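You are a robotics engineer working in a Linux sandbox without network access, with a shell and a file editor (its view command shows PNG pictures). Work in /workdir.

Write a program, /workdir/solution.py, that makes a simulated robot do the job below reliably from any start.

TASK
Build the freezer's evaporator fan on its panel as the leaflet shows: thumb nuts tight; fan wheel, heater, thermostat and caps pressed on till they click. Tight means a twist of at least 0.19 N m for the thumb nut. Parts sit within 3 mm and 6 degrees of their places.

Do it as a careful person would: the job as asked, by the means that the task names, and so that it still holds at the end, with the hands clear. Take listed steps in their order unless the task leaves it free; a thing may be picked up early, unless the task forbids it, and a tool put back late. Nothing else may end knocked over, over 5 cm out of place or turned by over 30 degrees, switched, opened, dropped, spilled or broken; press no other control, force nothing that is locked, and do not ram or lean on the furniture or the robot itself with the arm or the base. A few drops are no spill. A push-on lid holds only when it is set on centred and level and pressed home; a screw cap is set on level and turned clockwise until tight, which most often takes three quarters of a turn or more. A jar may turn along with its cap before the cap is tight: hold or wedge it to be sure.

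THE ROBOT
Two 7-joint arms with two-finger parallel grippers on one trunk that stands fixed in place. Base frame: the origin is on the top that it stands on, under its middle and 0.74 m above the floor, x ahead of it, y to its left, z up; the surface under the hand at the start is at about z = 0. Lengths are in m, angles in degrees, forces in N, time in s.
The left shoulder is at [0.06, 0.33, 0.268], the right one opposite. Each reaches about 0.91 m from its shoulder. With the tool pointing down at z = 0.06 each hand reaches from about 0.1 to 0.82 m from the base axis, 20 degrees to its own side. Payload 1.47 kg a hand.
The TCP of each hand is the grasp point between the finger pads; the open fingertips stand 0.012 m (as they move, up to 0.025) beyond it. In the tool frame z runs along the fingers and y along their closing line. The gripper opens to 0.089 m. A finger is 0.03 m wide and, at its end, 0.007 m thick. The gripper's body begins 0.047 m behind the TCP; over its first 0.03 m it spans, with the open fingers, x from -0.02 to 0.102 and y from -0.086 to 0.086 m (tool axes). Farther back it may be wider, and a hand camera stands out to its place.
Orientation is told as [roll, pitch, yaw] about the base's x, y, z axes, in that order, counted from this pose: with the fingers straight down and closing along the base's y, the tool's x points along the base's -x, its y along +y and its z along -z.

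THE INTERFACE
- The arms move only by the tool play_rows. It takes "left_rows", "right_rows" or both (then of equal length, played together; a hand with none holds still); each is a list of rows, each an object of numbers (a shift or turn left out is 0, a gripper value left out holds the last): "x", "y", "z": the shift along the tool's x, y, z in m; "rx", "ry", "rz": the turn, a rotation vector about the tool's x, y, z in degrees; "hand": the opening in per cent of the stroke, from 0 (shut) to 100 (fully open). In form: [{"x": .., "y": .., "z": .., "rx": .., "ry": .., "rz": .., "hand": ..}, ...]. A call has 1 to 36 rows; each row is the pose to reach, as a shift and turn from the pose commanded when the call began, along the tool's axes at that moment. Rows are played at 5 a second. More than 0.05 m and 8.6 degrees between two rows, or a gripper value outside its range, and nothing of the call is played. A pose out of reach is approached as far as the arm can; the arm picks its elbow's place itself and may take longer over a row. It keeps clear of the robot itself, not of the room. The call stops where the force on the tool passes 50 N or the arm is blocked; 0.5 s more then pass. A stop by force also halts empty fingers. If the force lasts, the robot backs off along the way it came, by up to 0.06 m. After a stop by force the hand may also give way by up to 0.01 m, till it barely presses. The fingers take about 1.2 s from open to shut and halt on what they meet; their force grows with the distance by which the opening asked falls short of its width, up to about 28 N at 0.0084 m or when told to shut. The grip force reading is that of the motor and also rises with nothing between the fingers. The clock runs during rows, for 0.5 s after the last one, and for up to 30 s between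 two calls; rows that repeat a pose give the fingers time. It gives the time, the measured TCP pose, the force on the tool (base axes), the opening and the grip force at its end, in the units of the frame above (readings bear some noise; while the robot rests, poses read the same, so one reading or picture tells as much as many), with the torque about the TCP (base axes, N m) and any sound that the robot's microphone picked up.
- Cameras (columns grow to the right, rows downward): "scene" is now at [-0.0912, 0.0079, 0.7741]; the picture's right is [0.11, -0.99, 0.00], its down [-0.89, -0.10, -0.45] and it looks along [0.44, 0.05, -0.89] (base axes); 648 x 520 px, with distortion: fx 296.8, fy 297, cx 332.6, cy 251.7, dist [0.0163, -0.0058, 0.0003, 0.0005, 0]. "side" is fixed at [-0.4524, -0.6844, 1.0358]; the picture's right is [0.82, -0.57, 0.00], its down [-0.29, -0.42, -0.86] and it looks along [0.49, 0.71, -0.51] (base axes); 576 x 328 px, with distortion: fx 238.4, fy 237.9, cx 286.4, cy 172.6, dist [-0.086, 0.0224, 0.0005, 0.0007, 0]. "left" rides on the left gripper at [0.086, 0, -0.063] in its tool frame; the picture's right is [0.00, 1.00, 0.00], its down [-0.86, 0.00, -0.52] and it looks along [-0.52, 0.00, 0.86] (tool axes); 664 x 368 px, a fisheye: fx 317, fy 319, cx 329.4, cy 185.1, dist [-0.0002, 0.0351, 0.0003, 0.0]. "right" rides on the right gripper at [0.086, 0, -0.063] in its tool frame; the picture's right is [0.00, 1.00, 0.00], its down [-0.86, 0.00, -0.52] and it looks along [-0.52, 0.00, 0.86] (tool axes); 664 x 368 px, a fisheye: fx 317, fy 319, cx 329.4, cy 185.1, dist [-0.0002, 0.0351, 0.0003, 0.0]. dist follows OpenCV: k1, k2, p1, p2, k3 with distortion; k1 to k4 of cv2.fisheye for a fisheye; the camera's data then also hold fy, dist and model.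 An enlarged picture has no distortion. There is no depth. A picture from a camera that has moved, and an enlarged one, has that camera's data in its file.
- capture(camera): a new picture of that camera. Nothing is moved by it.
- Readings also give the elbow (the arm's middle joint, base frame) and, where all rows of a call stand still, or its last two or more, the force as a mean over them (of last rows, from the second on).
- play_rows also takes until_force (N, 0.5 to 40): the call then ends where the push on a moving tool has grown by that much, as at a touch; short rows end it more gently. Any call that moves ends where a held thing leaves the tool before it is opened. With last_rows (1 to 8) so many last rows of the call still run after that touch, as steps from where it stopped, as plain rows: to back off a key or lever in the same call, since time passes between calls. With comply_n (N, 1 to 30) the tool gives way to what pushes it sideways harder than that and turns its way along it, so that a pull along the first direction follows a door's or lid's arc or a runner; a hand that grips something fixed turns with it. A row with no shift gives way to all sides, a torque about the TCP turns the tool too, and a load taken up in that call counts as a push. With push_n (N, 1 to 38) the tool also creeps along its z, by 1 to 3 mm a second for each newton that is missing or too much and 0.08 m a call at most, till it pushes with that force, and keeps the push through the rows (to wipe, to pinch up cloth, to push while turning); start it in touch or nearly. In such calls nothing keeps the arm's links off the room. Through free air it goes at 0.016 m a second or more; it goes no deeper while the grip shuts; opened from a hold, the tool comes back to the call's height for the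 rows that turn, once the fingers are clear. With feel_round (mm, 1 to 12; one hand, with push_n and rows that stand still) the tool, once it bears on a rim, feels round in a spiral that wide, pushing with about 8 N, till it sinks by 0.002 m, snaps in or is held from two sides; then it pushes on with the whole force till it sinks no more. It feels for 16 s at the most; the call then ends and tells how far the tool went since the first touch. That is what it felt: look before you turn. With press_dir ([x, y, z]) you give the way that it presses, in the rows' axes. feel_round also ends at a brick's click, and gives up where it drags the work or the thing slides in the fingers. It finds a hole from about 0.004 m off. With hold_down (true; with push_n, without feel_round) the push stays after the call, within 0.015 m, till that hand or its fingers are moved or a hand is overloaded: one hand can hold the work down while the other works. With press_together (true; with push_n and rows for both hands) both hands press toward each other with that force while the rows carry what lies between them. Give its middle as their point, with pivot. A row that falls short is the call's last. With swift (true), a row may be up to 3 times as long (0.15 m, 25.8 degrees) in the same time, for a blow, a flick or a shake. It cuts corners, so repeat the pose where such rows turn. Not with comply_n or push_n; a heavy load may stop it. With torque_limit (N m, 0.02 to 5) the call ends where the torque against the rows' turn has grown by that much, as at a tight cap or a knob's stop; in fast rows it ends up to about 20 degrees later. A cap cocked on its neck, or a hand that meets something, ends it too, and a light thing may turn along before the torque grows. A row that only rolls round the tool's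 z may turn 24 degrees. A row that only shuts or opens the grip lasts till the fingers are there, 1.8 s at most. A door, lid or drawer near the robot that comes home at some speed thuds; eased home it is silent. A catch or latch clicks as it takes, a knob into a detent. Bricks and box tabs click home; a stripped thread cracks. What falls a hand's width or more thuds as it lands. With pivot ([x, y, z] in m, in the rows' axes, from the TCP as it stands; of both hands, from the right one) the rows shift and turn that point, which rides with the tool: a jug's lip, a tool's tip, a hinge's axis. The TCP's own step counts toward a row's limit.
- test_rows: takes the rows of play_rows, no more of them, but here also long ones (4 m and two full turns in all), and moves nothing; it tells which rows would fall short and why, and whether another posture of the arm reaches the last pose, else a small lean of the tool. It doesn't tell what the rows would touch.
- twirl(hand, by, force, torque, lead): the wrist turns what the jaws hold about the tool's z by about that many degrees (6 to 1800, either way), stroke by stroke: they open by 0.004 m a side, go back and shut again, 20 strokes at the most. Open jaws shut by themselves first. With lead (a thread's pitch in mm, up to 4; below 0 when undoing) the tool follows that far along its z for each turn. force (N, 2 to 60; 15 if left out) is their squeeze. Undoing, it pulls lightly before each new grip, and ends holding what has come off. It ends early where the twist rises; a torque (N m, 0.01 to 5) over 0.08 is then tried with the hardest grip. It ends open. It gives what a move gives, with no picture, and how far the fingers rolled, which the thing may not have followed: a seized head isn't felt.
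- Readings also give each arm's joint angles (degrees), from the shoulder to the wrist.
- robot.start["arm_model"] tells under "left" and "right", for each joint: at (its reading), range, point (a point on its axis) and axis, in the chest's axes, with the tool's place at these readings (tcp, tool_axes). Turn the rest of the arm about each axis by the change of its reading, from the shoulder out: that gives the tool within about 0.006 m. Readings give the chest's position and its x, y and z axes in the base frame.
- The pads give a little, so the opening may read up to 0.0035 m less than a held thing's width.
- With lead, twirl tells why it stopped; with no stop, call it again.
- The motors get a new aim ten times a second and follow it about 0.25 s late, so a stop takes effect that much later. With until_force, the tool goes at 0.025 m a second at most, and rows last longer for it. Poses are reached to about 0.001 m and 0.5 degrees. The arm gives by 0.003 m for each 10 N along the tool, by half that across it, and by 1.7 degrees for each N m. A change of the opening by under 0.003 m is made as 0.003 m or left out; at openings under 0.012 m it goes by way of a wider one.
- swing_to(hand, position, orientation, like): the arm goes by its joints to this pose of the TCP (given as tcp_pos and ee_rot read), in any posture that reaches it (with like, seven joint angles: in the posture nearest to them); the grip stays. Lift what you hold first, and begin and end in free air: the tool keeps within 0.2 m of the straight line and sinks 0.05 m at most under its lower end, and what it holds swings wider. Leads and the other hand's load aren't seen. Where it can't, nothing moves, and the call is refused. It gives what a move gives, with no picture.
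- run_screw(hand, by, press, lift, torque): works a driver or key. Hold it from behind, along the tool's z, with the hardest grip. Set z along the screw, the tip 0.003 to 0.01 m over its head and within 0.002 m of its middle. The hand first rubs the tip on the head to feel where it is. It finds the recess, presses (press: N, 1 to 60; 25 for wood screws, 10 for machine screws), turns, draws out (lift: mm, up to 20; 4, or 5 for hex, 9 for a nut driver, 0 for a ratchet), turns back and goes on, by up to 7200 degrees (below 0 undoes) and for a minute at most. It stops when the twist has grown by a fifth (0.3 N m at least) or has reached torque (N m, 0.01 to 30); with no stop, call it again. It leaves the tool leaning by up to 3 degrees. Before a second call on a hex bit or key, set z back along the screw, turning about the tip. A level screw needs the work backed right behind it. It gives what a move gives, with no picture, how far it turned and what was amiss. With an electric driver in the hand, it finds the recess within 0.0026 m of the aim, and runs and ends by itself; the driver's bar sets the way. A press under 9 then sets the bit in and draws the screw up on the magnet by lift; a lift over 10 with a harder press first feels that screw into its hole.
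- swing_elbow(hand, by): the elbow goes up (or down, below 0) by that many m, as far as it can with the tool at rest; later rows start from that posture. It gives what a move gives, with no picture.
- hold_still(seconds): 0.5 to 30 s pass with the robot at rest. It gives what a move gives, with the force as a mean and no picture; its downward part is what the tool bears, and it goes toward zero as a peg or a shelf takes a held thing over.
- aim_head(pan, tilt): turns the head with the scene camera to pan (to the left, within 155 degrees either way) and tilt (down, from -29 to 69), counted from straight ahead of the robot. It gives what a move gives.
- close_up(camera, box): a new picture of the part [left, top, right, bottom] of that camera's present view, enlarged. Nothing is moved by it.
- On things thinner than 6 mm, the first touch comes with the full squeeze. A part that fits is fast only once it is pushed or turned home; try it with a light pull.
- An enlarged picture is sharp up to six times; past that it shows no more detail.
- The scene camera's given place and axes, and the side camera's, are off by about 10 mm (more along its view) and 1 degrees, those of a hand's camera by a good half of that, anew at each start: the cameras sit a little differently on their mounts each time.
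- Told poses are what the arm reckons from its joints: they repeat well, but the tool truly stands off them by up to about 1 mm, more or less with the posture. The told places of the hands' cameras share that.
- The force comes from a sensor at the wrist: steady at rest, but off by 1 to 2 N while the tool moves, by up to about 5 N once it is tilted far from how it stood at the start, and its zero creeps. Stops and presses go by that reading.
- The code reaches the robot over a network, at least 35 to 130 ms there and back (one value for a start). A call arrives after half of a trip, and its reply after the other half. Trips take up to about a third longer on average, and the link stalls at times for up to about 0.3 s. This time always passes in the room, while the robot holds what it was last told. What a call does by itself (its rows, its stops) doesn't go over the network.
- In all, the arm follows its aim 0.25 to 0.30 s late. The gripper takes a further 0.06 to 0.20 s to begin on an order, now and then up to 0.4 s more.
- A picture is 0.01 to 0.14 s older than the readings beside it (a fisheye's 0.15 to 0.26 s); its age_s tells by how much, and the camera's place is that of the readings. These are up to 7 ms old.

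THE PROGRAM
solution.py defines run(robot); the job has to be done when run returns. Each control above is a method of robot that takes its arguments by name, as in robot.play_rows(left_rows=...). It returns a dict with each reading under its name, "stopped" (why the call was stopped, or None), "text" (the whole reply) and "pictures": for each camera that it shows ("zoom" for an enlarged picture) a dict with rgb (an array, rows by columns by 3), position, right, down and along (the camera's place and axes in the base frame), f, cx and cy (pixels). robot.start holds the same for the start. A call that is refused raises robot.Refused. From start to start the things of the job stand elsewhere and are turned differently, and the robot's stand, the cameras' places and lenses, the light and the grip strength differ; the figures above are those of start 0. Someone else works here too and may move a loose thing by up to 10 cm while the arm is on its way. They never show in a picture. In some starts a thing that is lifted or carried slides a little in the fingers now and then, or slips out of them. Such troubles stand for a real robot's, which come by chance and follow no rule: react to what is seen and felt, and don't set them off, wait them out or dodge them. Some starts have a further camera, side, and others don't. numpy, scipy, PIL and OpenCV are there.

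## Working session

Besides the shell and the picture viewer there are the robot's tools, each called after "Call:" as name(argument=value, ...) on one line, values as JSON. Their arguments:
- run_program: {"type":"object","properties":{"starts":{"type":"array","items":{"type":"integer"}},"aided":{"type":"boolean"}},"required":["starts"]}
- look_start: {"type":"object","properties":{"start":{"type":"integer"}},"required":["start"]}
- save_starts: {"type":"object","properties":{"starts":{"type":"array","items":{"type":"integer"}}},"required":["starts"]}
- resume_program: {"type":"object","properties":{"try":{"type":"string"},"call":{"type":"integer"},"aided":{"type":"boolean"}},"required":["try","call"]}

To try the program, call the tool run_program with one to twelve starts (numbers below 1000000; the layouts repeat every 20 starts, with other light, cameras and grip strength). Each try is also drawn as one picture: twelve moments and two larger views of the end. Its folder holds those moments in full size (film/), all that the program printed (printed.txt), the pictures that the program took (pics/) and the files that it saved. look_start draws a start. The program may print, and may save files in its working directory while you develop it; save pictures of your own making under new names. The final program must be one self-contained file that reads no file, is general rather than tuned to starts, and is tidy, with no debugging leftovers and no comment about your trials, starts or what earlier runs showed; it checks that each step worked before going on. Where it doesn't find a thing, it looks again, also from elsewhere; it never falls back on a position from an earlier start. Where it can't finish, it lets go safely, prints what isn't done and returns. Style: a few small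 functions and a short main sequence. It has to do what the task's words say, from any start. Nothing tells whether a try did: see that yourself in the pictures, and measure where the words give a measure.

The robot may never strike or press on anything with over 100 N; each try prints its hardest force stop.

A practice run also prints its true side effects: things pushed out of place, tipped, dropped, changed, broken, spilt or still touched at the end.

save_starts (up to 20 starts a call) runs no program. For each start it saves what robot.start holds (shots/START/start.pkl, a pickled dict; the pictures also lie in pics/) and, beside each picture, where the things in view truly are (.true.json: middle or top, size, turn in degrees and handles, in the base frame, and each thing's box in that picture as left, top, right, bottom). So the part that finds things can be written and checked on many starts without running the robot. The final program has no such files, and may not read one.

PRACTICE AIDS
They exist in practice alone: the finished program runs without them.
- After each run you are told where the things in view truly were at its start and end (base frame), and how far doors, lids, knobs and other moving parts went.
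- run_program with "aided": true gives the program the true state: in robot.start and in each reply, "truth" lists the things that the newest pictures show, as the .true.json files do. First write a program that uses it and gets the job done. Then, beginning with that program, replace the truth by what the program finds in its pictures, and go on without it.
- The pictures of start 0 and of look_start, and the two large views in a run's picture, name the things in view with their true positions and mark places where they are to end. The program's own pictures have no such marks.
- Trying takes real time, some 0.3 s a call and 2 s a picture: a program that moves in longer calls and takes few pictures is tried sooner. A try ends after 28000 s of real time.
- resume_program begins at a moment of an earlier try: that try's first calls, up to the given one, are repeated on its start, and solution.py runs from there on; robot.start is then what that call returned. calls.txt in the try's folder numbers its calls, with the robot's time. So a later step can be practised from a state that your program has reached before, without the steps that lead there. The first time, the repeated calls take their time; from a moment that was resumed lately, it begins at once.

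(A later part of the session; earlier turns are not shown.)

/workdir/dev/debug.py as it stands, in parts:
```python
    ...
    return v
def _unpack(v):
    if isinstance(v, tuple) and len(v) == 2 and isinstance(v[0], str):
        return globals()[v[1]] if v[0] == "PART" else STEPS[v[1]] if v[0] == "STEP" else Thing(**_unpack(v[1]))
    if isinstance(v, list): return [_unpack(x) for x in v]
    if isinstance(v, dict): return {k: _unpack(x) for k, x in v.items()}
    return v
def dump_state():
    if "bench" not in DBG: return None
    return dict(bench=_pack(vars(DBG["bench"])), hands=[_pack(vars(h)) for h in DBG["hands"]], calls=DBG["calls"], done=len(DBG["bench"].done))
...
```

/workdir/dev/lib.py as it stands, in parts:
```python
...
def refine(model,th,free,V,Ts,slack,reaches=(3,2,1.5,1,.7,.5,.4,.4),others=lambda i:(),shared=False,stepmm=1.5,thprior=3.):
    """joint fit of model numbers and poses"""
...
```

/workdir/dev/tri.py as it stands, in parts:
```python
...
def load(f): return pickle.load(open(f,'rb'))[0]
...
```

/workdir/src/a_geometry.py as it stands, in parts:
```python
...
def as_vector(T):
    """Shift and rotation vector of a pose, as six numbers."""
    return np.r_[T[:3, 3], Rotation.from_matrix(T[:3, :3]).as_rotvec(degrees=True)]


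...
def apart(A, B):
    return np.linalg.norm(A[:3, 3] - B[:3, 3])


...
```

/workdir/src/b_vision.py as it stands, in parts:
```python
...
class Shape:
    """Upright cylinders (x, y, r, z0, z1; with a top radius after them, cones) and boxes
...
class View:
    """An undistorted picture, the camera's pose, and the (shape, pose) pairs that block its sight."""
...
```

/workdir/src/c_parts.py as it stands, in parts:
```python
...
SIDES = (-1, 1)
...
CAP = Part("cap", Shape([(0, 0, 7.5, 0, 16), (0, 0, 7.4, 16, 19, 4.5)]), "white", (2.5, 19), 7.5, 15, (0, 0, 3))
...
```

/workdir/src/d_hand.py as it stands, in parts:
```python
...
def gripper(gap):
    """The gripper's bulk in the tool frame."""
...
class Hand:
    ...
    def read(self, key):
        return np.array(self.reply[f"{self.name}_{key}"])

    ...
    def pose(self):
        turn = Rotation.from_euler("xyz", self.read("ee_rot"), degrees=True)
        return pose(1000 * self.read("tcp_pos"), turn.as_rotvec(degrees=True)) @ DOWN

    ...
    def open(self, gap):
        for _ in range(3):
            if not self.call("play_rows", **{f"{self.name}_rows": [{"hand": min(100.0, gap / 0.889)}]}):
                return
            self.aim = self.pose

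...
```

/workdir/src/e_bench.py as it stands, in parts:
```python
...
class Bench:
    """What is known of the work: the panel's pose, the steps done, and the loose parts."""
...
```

View /workdir/runs/023_start3/film.png

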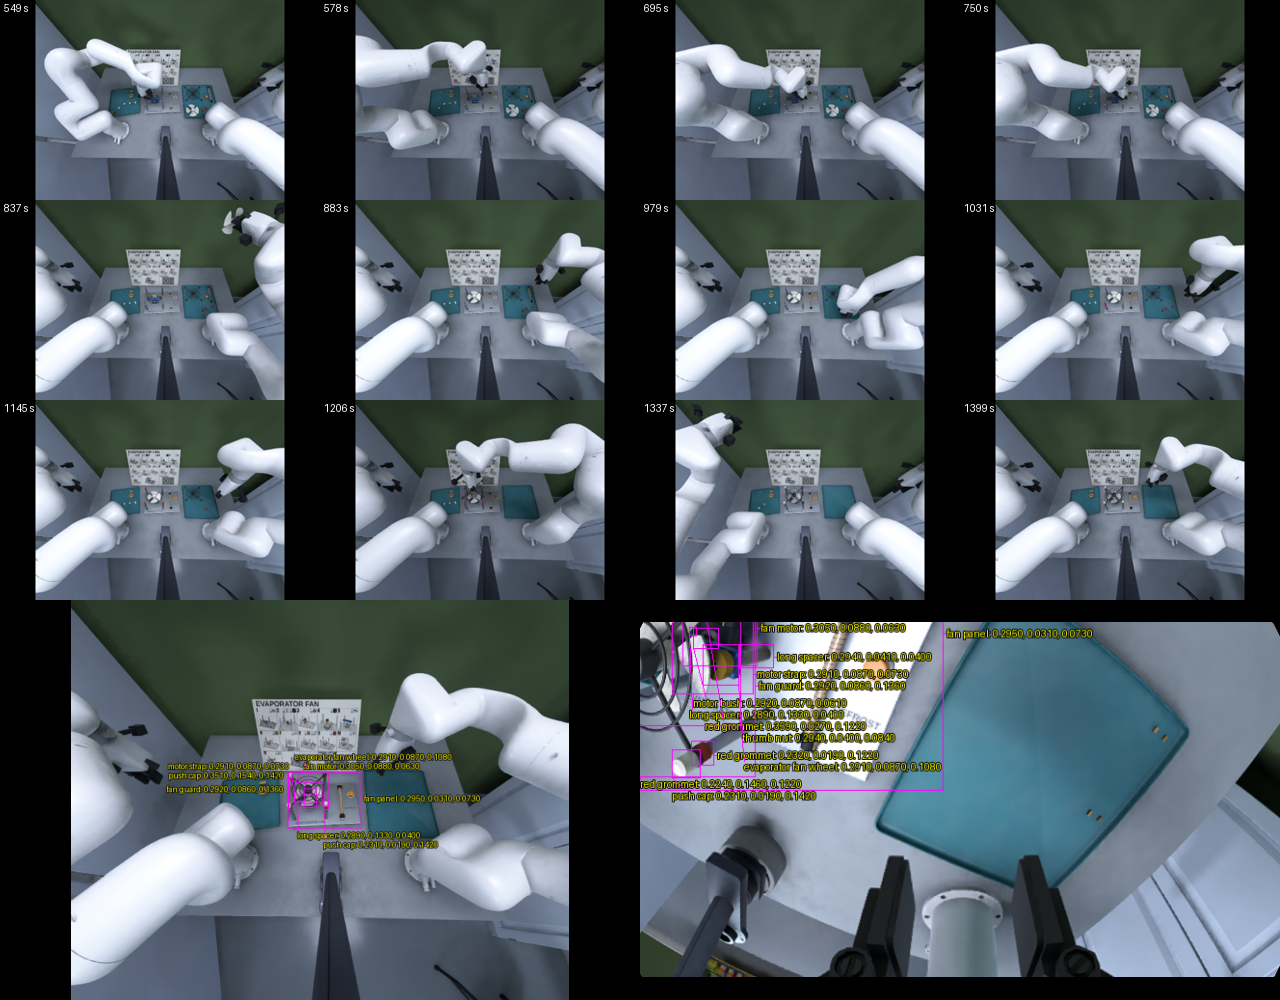

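```bash
cd /workdir; python3 - <<'E'
import json,glob
seen={}
for f in glob.glob('shots/*/pics/*.true.json'):
    d=json.load(open(f)); 
    for t in (d if isinstance(d,list) else d.get('things',d)):
        k=t.get('name') or t.get('what'); seen.setdefault(k,set()).add((str(t.get('size')), (t.get('middle') or t.get('top'))[2]))
for k,v in seen.items(): print(k,list(v)[:4])
print(json.dumps(json.load(open('shots/3/pics/000_scene.true.json')))[:900])
E
tail -12 runs/023_start3/log.txt | cut -c1-200
```

```text
[715 1381s] height 134.58563149078392 132.6 [-0.39 -0.31  1.99 -0.02 -0.03  0.04]
[716 1387s] play_rows left {'until_force': 36} [229.7  17.  156.5] [-0.4, -0.2, 62.8] F [-7.4, 9.8, 26.0] gap 14.9  heard: snap
[716 1387s] height 128.38975220658355 132.6 [-1.27  0.39 -4.21 -0.14  0.16  0.04]
[717 1389s] play_rows left  [229.6  17.1 156.4] [-0.3, -0.2, 62.8] F [0.0, -0.8, 0.1] gap 26.0 
[718 1390s] play_rows left  [229.8  18.4 169.3] [-0.3, -0.2, 62.8] F [-0.2, -0.7, 0.2] gap 26.0 
[719 1390s]    fit PANEL_DETAILS 0.72/320 [291.25  86.04   0.78   0.29  -0.   -87.16] d [ 0.01 -0.51  0.05 -0.06 -0.02 -0.02]
[720 1390s]    fit cap 0.92/466 [230.05  18.64 133.75   0.06  -0.02  92.84] d [-0.03  0.15  0.78 -0.14  0.21  0.  ]
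[720 1390s] SEATED [ 0.15  0.02  0.78  0.21  0.13 -0.  ]
[721 1393s] play_rows left  [230.2  18.8 244.4] [-0.4, -0.2, 62.9] F [-0.4, -0.9, 0.3] gap 26.0 
[721 1393s] ===== cap
[722 1396s] swing_to left  [239.9 520.4 300.1] [0.0, -0.1, 179.9] F [0.1, -1.0, 0.4] gap 26.0 [-48 -44   1 141   0  82 -47]
[723 1399s] swing_to right  [ 318.  -178.4  245. ] [0.2, -0.1, -150.0] F [-0.1, -0.6, -0.3] gap 40.4 [ 29 -35   1 145   0  70   0]Traceback (most recent call last):
  File "<stdin>", line 6, in <module>
TypeError: 'NoneType' object is not subscriptable
```

```bash
cd /workdir; python3 - <<'E'
import json,glob
print(json.dumps(json.load(open('shots/3/pics/000_scene.true.json')))[:700])
seen={}
for f in glob.glob('shots/*/pics/*.true.json'):
    d=json.load(open(f)); 
    for t in (d if isinstance(d,list) else d.get('things',d)):
        seen.setdefault(t['name'],set()).add(str([v for k,v in t.items() if 'size' in k]))
for k,v in seen.items(): print(k,list(v)[:3])
E
```

```text
{"time_s": 0.0, "things": [{"name": "fan panel", "centre": [0.294, 0.031, 0.073], "size": [0.29, 0.19, 0.145], "yaw": -87.0, "tilt": 0, "foot_top_z": [0.0, 0.145], "box": [282, 224, 377, 296]}, {"name": "motor bush", "centre": [0.312, 0.434, 0.011], "size": [0.024, 0.024, 0.014], "yaw": -81.0, "tilt": 0, "foot_top_z": [0.004, 0.018], "box": [201, 254, 211, 263]}, {"name": "motor bush", "centre": [0.321, 0.377, 0.011], "size": [0.024, 0.024, 0.014], "yaw": -81.0, "tilt": 0, "foot_top_z": [0.004, 0.018], "box": [219, 253, 228, 261]}, {"name": "fan motor", "centre": [0.367, 0.298, 0.053], "size": [0.048, 0.072, 0.091], "yaw": -81.0, "tilt": 0, "foot_top_z": [0.007, 0.098], "box": [240, 229, 256
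fan panel ['[[0.29, 0.19, 0.145]]']
motor bush ['[[0.024, 0.024, 0.014]]']
fan motor ['[[0.048, 0.072, 0.091]]']
long spacer ['[[0.014, 0.014, 0.056]]']
motor strap ['[[0.116, 0.024, 0.009]]']
fan guard ['[[0.144, 0.144, 0.016]]']
red grommet ['[[0.016, 0.016, 0.012]]']
thumb nut ['[[0.026, 0.026, 0.014]]']
evaporator fan wheel ['[[0.1, 0.1, 0.03]]']
push cap ['[[0.015, 0.015, 0.019]]']
```

```bash
cd /workdir; cat >> dev/lib.py <<'E'
_dbg=open('/workdir/dev/debug.py').read(); exec(_dbg[_dbg.index('def _unpack'):_dbg.index('def dump_state')])
def load(f):
    d=pickle.load(open(f,'rb')); L=d['lens']; st=d['state']
    b=Bench(); vars(b).update(_unpack(st['bench'])); hs=[_unpack(h) for h in st['hands']]
    h=min(hs,key=lambda h:apart(h['aim'],d['tool']))
    gap=max(d['gap'],h['part'].width) if h['part'] else d['gap']
    v=View(dict(rgb=cv2.imdecode(d['png'],1)[...,::-1],f=L[0,0],cx=L[0,2],cy=L[1,2]),d['camera'],[(Shape(bulk=gripper(gap)[:10]),d['tool'])])
    v.tool,v.bench,v.hand,v.file,v.gap=d['tool'],b,h,f,d['gap']
    v.held=[(h['part'].shape,d['tool']@h['held'])] if h['part'] else []
    return v
def logged(runs,pat):
    import re
    out=[]
    for r in runs:
        for l in open(f'/workdir/runs/{r}/log.txt'):
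            m=re.match(r'\[(\d+) \d+s\]\s+fit (%s) ([\d.]+)/(\d+) \[(.*?)\]'%pat,l)
            if m and os.path.exists(f'/workdir/runs/{r}/v{int(m[1]):04d}.pkl'):
                x=np.array(m[5].split(),float); out.append((f'/workdir/runs/{r}/v{int(m[1]):04d}.pkl',pose(x[:3],x[3:]),float(m[3])))
    return out
E
cat > dev/fitpanel2.py <<'E'
exec(open('/workdir/dev/lib.py').read())
th=dict(H=12,px=64,pr=7.4,pr1=5.95,psh=116,pin=3,pin1=142.5,tipr=1.65,tip=145,sx=46,sr=3,s1=87.4,s2=88.7,sr2=1.85,ri=12.6,ro=16,rz=17,
 kx=171.2,ky=30,ki=10.3,ko=14.5,kz=20,rx=25.3,ry0=30.1,ry1=45.9,rz1=25.5,hx=127,hw=7.8,hy0=76.5,hy1=80,hz=28.6,cw=10.4,cy0=61.2,cy1=71.2,cz=13.4,ct=32.4,gx=31,gy0=31.2,gy1=44.9,gz=39.9,
 x0=-89,x1=199,W=94.3,p0=1.4,p1=11.4)
def model(t,outline=True):
    g=type('g',(),t); pil=[(a*g.px,b*g.px) for a in(-1,1) for b in(-1,1)]; st=[(a*g.sx,0) for a in(-1,1)]
    def strip(x, y0, y1, z0, z1): return [((x, y0, z0), (x, y0, z1)), ((x, y0, z1), (x, y1, z1)), ((x, y1, z1), (x, y1, z0))]
    lines=[l for s in SIDES for l in strip(g.gx*s,g.gy0,g.gy1,g.H,g.gz)]+[l for a in SIDES for b in SIDES for l in strip(g.hx+g.cw*a,g.cy0*b,g.cy1*b,g.cz,g.ct)]
    plate=(g.x0,g.x1,-g.W,g.W,g.p0,g.p1)
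    return Shape(cylinders=[(*p,g.pr,g.H,g.psh,g.pr1) for p in pil]+[(*p,g.pin,g.psh,g.pin1) for p in pil]+[(*p,g.sr,g.H,g.s1) for p in st]+[(0,0,g.ro,g.H,g.rz),(g.kx,g.ky,g.ko,g.H,g.kz)],
      boxes=[(-g.rx,g.rx,g.ry0,g.ry1,g.H,g.rz1),(g.hx-g.hw,g.hx+g.hw,g.hy0,g.hy1,g.H,g.hz),(g.hx-g.hw,g.hx+g.hw,-g.hy1,-g.hy0,g.H,g.hz)]+[plate]*outline,lines=lines,
      circles=[(0,0,g.ri,g.rz),(g.kx,g.ky,g.ki,g.kz)]+[(*p,g.tipr,g.tip) for p in pil]+[(*p,g.sr2,g.s2) for p in st],
      bulk=[plate,(25.5,30.5,31.5,44.5,11,36),(-30.5,-25.5,31.5,44.5,11,36),(118,136,61.5,71,11,25),(118,136,-71,-61.5,11,25)])
if __name__=='__main__':
    L=logged(['014_start3','016_start3','022_start3','023_start3'],'PANEL_DETAILS'); print(len(L))
    V=[load(f) for f,T,s in L]; Ts=[T for f,T,s in L]
    def oth(i): return [(s.part.shape,Ts[i]@s.seat) for s in V[i].bench.done]+V[i].held
    th2,T2=refine(lambda t:model(t,False),th,[k for k in th if k not in('H','px','x0','x1','W','p0','p1')],V,Ts,[1.5,1.5,1.5,.2,.2,.2],reaches=(1.5,1.5,1,.7,.5,.4),others=oth)
    pickle.dump((th2,T2),open('dev/th3.pkl','wb'))
    print(np.c_[[v.camera[2,3] for v in V],[as_vector(T)[:3] for T in Ts],[as_vector(T)[:3] for T in T2]][::3])
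E
time python3 dev/fitpanel2.py
```

```text
77
pr=7.37(0.01), pr1=5.93(0.01), psh=116.02(0.05), pin=3.00(0.01), pin1=142.80(0.07), tipr=1.66(0.02), tip=145.04(0.06), sx=45.92(0.04), sr=3.03(0.02), s1=86.90(0.09), s2=88.35(0.08), sr2=1.96(0.03), ri=12.55(0.08), ro=15.97(0.05), rz=17.19(0.16), kx=171.02(0.04), ky=29.97(0.03), ki=10.26(0.05), ko=14.47(0.02), kz=19.77(0.07), rx=26.27(0.09), ry0=30.10(0.04), ry1=45.88(0.04), rz1=25.19(0.16), hx=126.96(0.02), hw=7.75(0.03), hy0=76.20(0.03), hy1=79.86(0.03), hz=28.64(0.07), cw=10.26(0.02), cy0=61.11(0.04), cy1=70.86(0.04), cz=13.40(3.00), ct=31.87(0.08), gx=30.87(0.03), gy0=30.99(0.03), gy1=44.90(0.03), gz=39.51(0.09)
hits [0.76 0.77 0.77 0.76 0.83 0.84 0.77 0.82 0.82 0.75 0.76 0.75 0.74 0.81 0.79 0.73 0.69 0.71 0.66 0.67 0.74 0.72 0.76 0.76 0.72 0.71 0.72 0.78 0.76 0.8  0.82 0.81 0.85 0.77 0.72 0.83 0.72 0.68 0.8
 0.81 0.82 0.74 0.85 0.88 0.85 0.86 0.89 0.81 0.68 0.79 0.81 0.84 0.79 0.78 0.77 0.78 0.69 0.8  0.8  0.81 0.78 0.68 0.78 0.84 0.71 0.79 0.84 0.87 0.81 0.81 0.8  0.83 0.76 0.78 0.78 0.77 0.73]
[[307.72 290.76  86.88   0.03 290.74  86.83   0.77]
 [307.82 290.54  86.    -0.28 290.49  85.94   0.44]
 [307.81 290.37  86.79  -0.16 290.38  86.78   0.57]
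 [308.02 292.73  85.59   0.97 292.74  85.69   1.69]
 [308.99 292.09  86.04   0.61 291.97  86.28   1.41]
 [176.23 291.28  85.01   1.6  291.29  84.91   1.81]
 [169.56 291.64  85.02   1.23 291.75  85.15   1.55]
 [307.77 290.9   86.34  -0.11 290.95  86.23   0.53]
 [174.18 290.57  86.02   0.77 290.6   85.99   0.99]
 [166.83 290.18  86.09   0.7  290.22  86.04   0.88]
 [307.28 291.09  87.33   0.05 291.06  87.38   0.84]
 [208.05 290.74  86.59   0.32 290.75  86.66   0.92]
 [121.56 289.14  86.58   0.03 289.35  86.18   0.26]
 [146.75 289.87  86.52   0.67 290.    86.4    0.74]
 [306.43 291.82  86.98   0.25 291.67  87.2    0.75]
 [306.24 291.5   86.58   0.04 291.36  86.81   0.52]
 [229.76 291.78  87.06   0.31 291.83  87.04   0.35]
 [239.74 291.28  85.97  -0.2  291.44  86.13   0.31]
 [261.62 291.16  86.96   0.4  290.99  86.96   0.88]
 [306.04 289.51  86.31  -0.11 289.8   86.28   0.65]
 [227.53 290.35  86.08   0.42 290.56  86.02   0.71]
 [244.04 291.27  86.65  -0.1  291.23  86.67   0.74]
 [264.63 290.52  86.61   0.07 290.4   86.62   0.53]
 [308.09 289.45  87.25  -0.98 289.74  87.41  -0.29]
 [232.26 290.09  86.53   0.15 290.29  86.72   0.54]
 [242.47 291.24  86.55   0.74 291.15  86.43   0.66]]
real	1m8.954s
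user	1m53.227s
sys	0m1.750s
```

```bash
cd /workdir; python3 - <<'E'
exec(open('/workdir/dev/lib.py').read())
prev=None
for f in sorted(glob.glob('runs/022_start3/v*.pkl'))+sorted(glob.glob('runs/023_start3/v*.pkl')):
    st=pickle.load(open(f,'rb'))['state']; b=_unpack(st['bench'])
    caps=[np.round(t.pose[:3,3]).tolist() for t in b['loose'] if t.part is CAP]
    if len(caps)!=prev: print(f,caps)
    prev=len(caps)
import pickle
for k in range(20):
    s=pickle.load(open(f'shots/{k}/start.pkl','rb')); print(k,np.round(np.array(s['left_tcp_pos'])*1000),np.round(s['left_joint angles']).astype(int),np.round(np.array(s['right_tcp_pos'])*1000),np.round(s['right_joint angles']).astype(int))
E
grep -h "left the\|held thing" runs/*/log.txt runs/*/printed.txt | cut -c1-250 | head -3; sed -n '/^\[44[3-7]/p' runs/023_start3/log.txt | cut -c1-150
```

```text
runs/022_start3/v0251.pkl [[313.0, -176.0, 4.0], [284.0, 251.0, 5.0], [275.0, 296.0, 5.0], [269.0, 341.0, 6.0]]
runs/022_start3/v0312.pkl [[284.0, 251.0, 5.0], [274.0, 296.0, 5.0], [268.0, 341.0, 5.0]]
runs/022_start3/v0377.pkl [[284.0, 251.0, 5.0], [274.0, 296.0, 5.0], [268.0, 341.0, 5.0], [440.0, -307.0, 4.0]]
runs/023_start3/v0617.pkl [[277.0, 295.0, 5.0], [271.0, 340.0, 5.0], [318.0, -179.0, 4.0]]
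runs/023_start3/v0653.pkl [[272.0, 340.0, 6.0], [318.0, -179.0, 4.0]]
runs/023_start3/v0694.pkl [[318.0, -179.0, 4.0]]
0 [139. 613. 336.] [-77 -36   2 131   1  85 104] [390. -36. 280.] [  37   -7    4  116    0   71 -139]
1 [339. 314. 356.] [  90  -69  -38  124  -39  114 -124] [493. -77. 354.] [  11    5   21   91   -2   85 -148]
2 [425. 324. 268.] [-58 -35  48 130  26  76 158] [387. -55. 340.] [  78  -12  -34  109   -7   81 -134]
3 [388. 252. 286.] [  80  -48  -47  131  -33   86 -134] [ 449. -113.  283.] [  33   -6   -3  115    0   71 -150]
4 [336. 202. 350.] [  68  -40  -28  126  -18   90 -135] [380. -95. 305.] [  46  -16   -9  121   -2   75 -142]
5 [445. 357. 353.] [-61 -27  44 114  18  87 158] [461. -42. 262.] [  27    4    9  107   -1   69 -144]
6 [430. 378. 279.] [  58  -37  -51  127  -29   80 -161] [462. -27. 300.] [  28    5   10  100   -1   76 -142]
7 [395. 333. 328.] [  76  -54  -47  124  -36   97 -142] [388. -55. 315.] [  36  -10    4  113    1   76 -140]
8 [377. 268. 292.] [  50  -36  -30  134  -17   79 -152] [462. -25. 320.] [  28    5   10   96   -1   79 -142]
9 [345. 308. 352.] [  55  -47  -31  128  -22   94 -149] [523. -22. 251.] [  12   17   26   93   -8   72 -141]
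10 [453. 356. 278.] [-58 -25  46 125  18  74 160] [ 506. -106.  279.] [   6    4   22  104   -2   72 -152]
11 [379. 265. 339.] [  39  -32  -20  126  -11   85 -157] [462. -19. 330.] [  26    6   12   93   -2   81 -142]
12 [394. 306. 294.] [  63  -42  -43  131  -28   84 -148] [387. -62. 292.] [  37  -11    2  118    0   73 -141]
13 [425. 385. 311.] [-51 -27  34 124  15  79 157] [387. -61. 317.] [  38  -11    2  114    0   77 -141]
14 [369. 280. 316.] [  73  -50  -42  130  -30   92 -137] [ 452. -100.  251.] [  26   -4    4  117    0   66 -150]
15 [393. 246. 289.] [  80  -46  -48  130  -32   85 -134] [385. -71. 307.] [  41  -12   -2  117   -1   75 -141]
16 [378. 266. 353.] [  82  -50  -43  122  -32   98 -134] [481. -99. 267.] [  24    1    5  110    0   70 -151]
17 [401. 470. 307.] [-45 -23  18 125   7  77 151] [462. -19. 258.] [  21    7   18  104   -2   69 -141]
18 [386. 254. 311.] [  51  -33  -29  129  -16   81 -151] [388. -46. 334.] [  37   -9    4  109    0   80 -140]
19 [366. 378. 353.] [-39 -36  21 126  12  88 158] [390.  38. 315.] [  44    3    4   99    0   78 -132]
[88 168s] play_rows left  [311.2 432.9  34.5] [0.0, 0.1, -165.1] F [0.3, -0.6, 0.1] gap 25.2  stopped in row 1 (left hand): the held thing left the tool; the commanded pose is now the measured one
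[88 168s] play_rows left  [311.8 433.1  35.5] [0.1, 0.1, -165.0] F [0.1, -0.6, -0.1] gap 24.4  stopped in row 2 (left hand): the held thing left the tool; the commanded pose is now the measured one
[88 168s] play_rows left  [311.8 432.4  35.2] [0.1, 0.1, -164.9] F [0.1, -0.8, 0.0] gap 26.8  stopped in row 1 (left hand): the held thing left the tool
[443 1006s] play_rows right {'until_force': 6} [222.9 147.7 176. ] [-0.7, -0.1, -71.2] F [0.3, -0.9, -0.3] gap 15.2 
[444 1008s] play_rows right {'until_force': 6} [223.4 147.8 170. ] [-0.7, -0.1, -71.2] F [0.3, -0.9, -0.6] gap 15.2 
[445 1011s] play_rows right {'until_force': 6} [223.  147.6 147.2] [-0.7, -0.1, -71.2] F [0.3, -0.7, -0.4] gap 15.2 
[446 1013s] play_rows right {'until_force': 6} [223.2 148.3 142.5] [-0.7, 0.0, -71.2] F [0.0, 0.1, 1.6] gap 14.9  stopped in row 9 (right hand): the h
[446 1013s] height 114.6353332023034 116.6 [ 0.53 -0.6  -1.96  0.07 -0.24  0.12]
[447 1014s] play_rows right  [223.2 148.2 142.3] [-0.7, 0.0, -71.2] F [0.3, -0.8, -0.2] gap 26.8 
```

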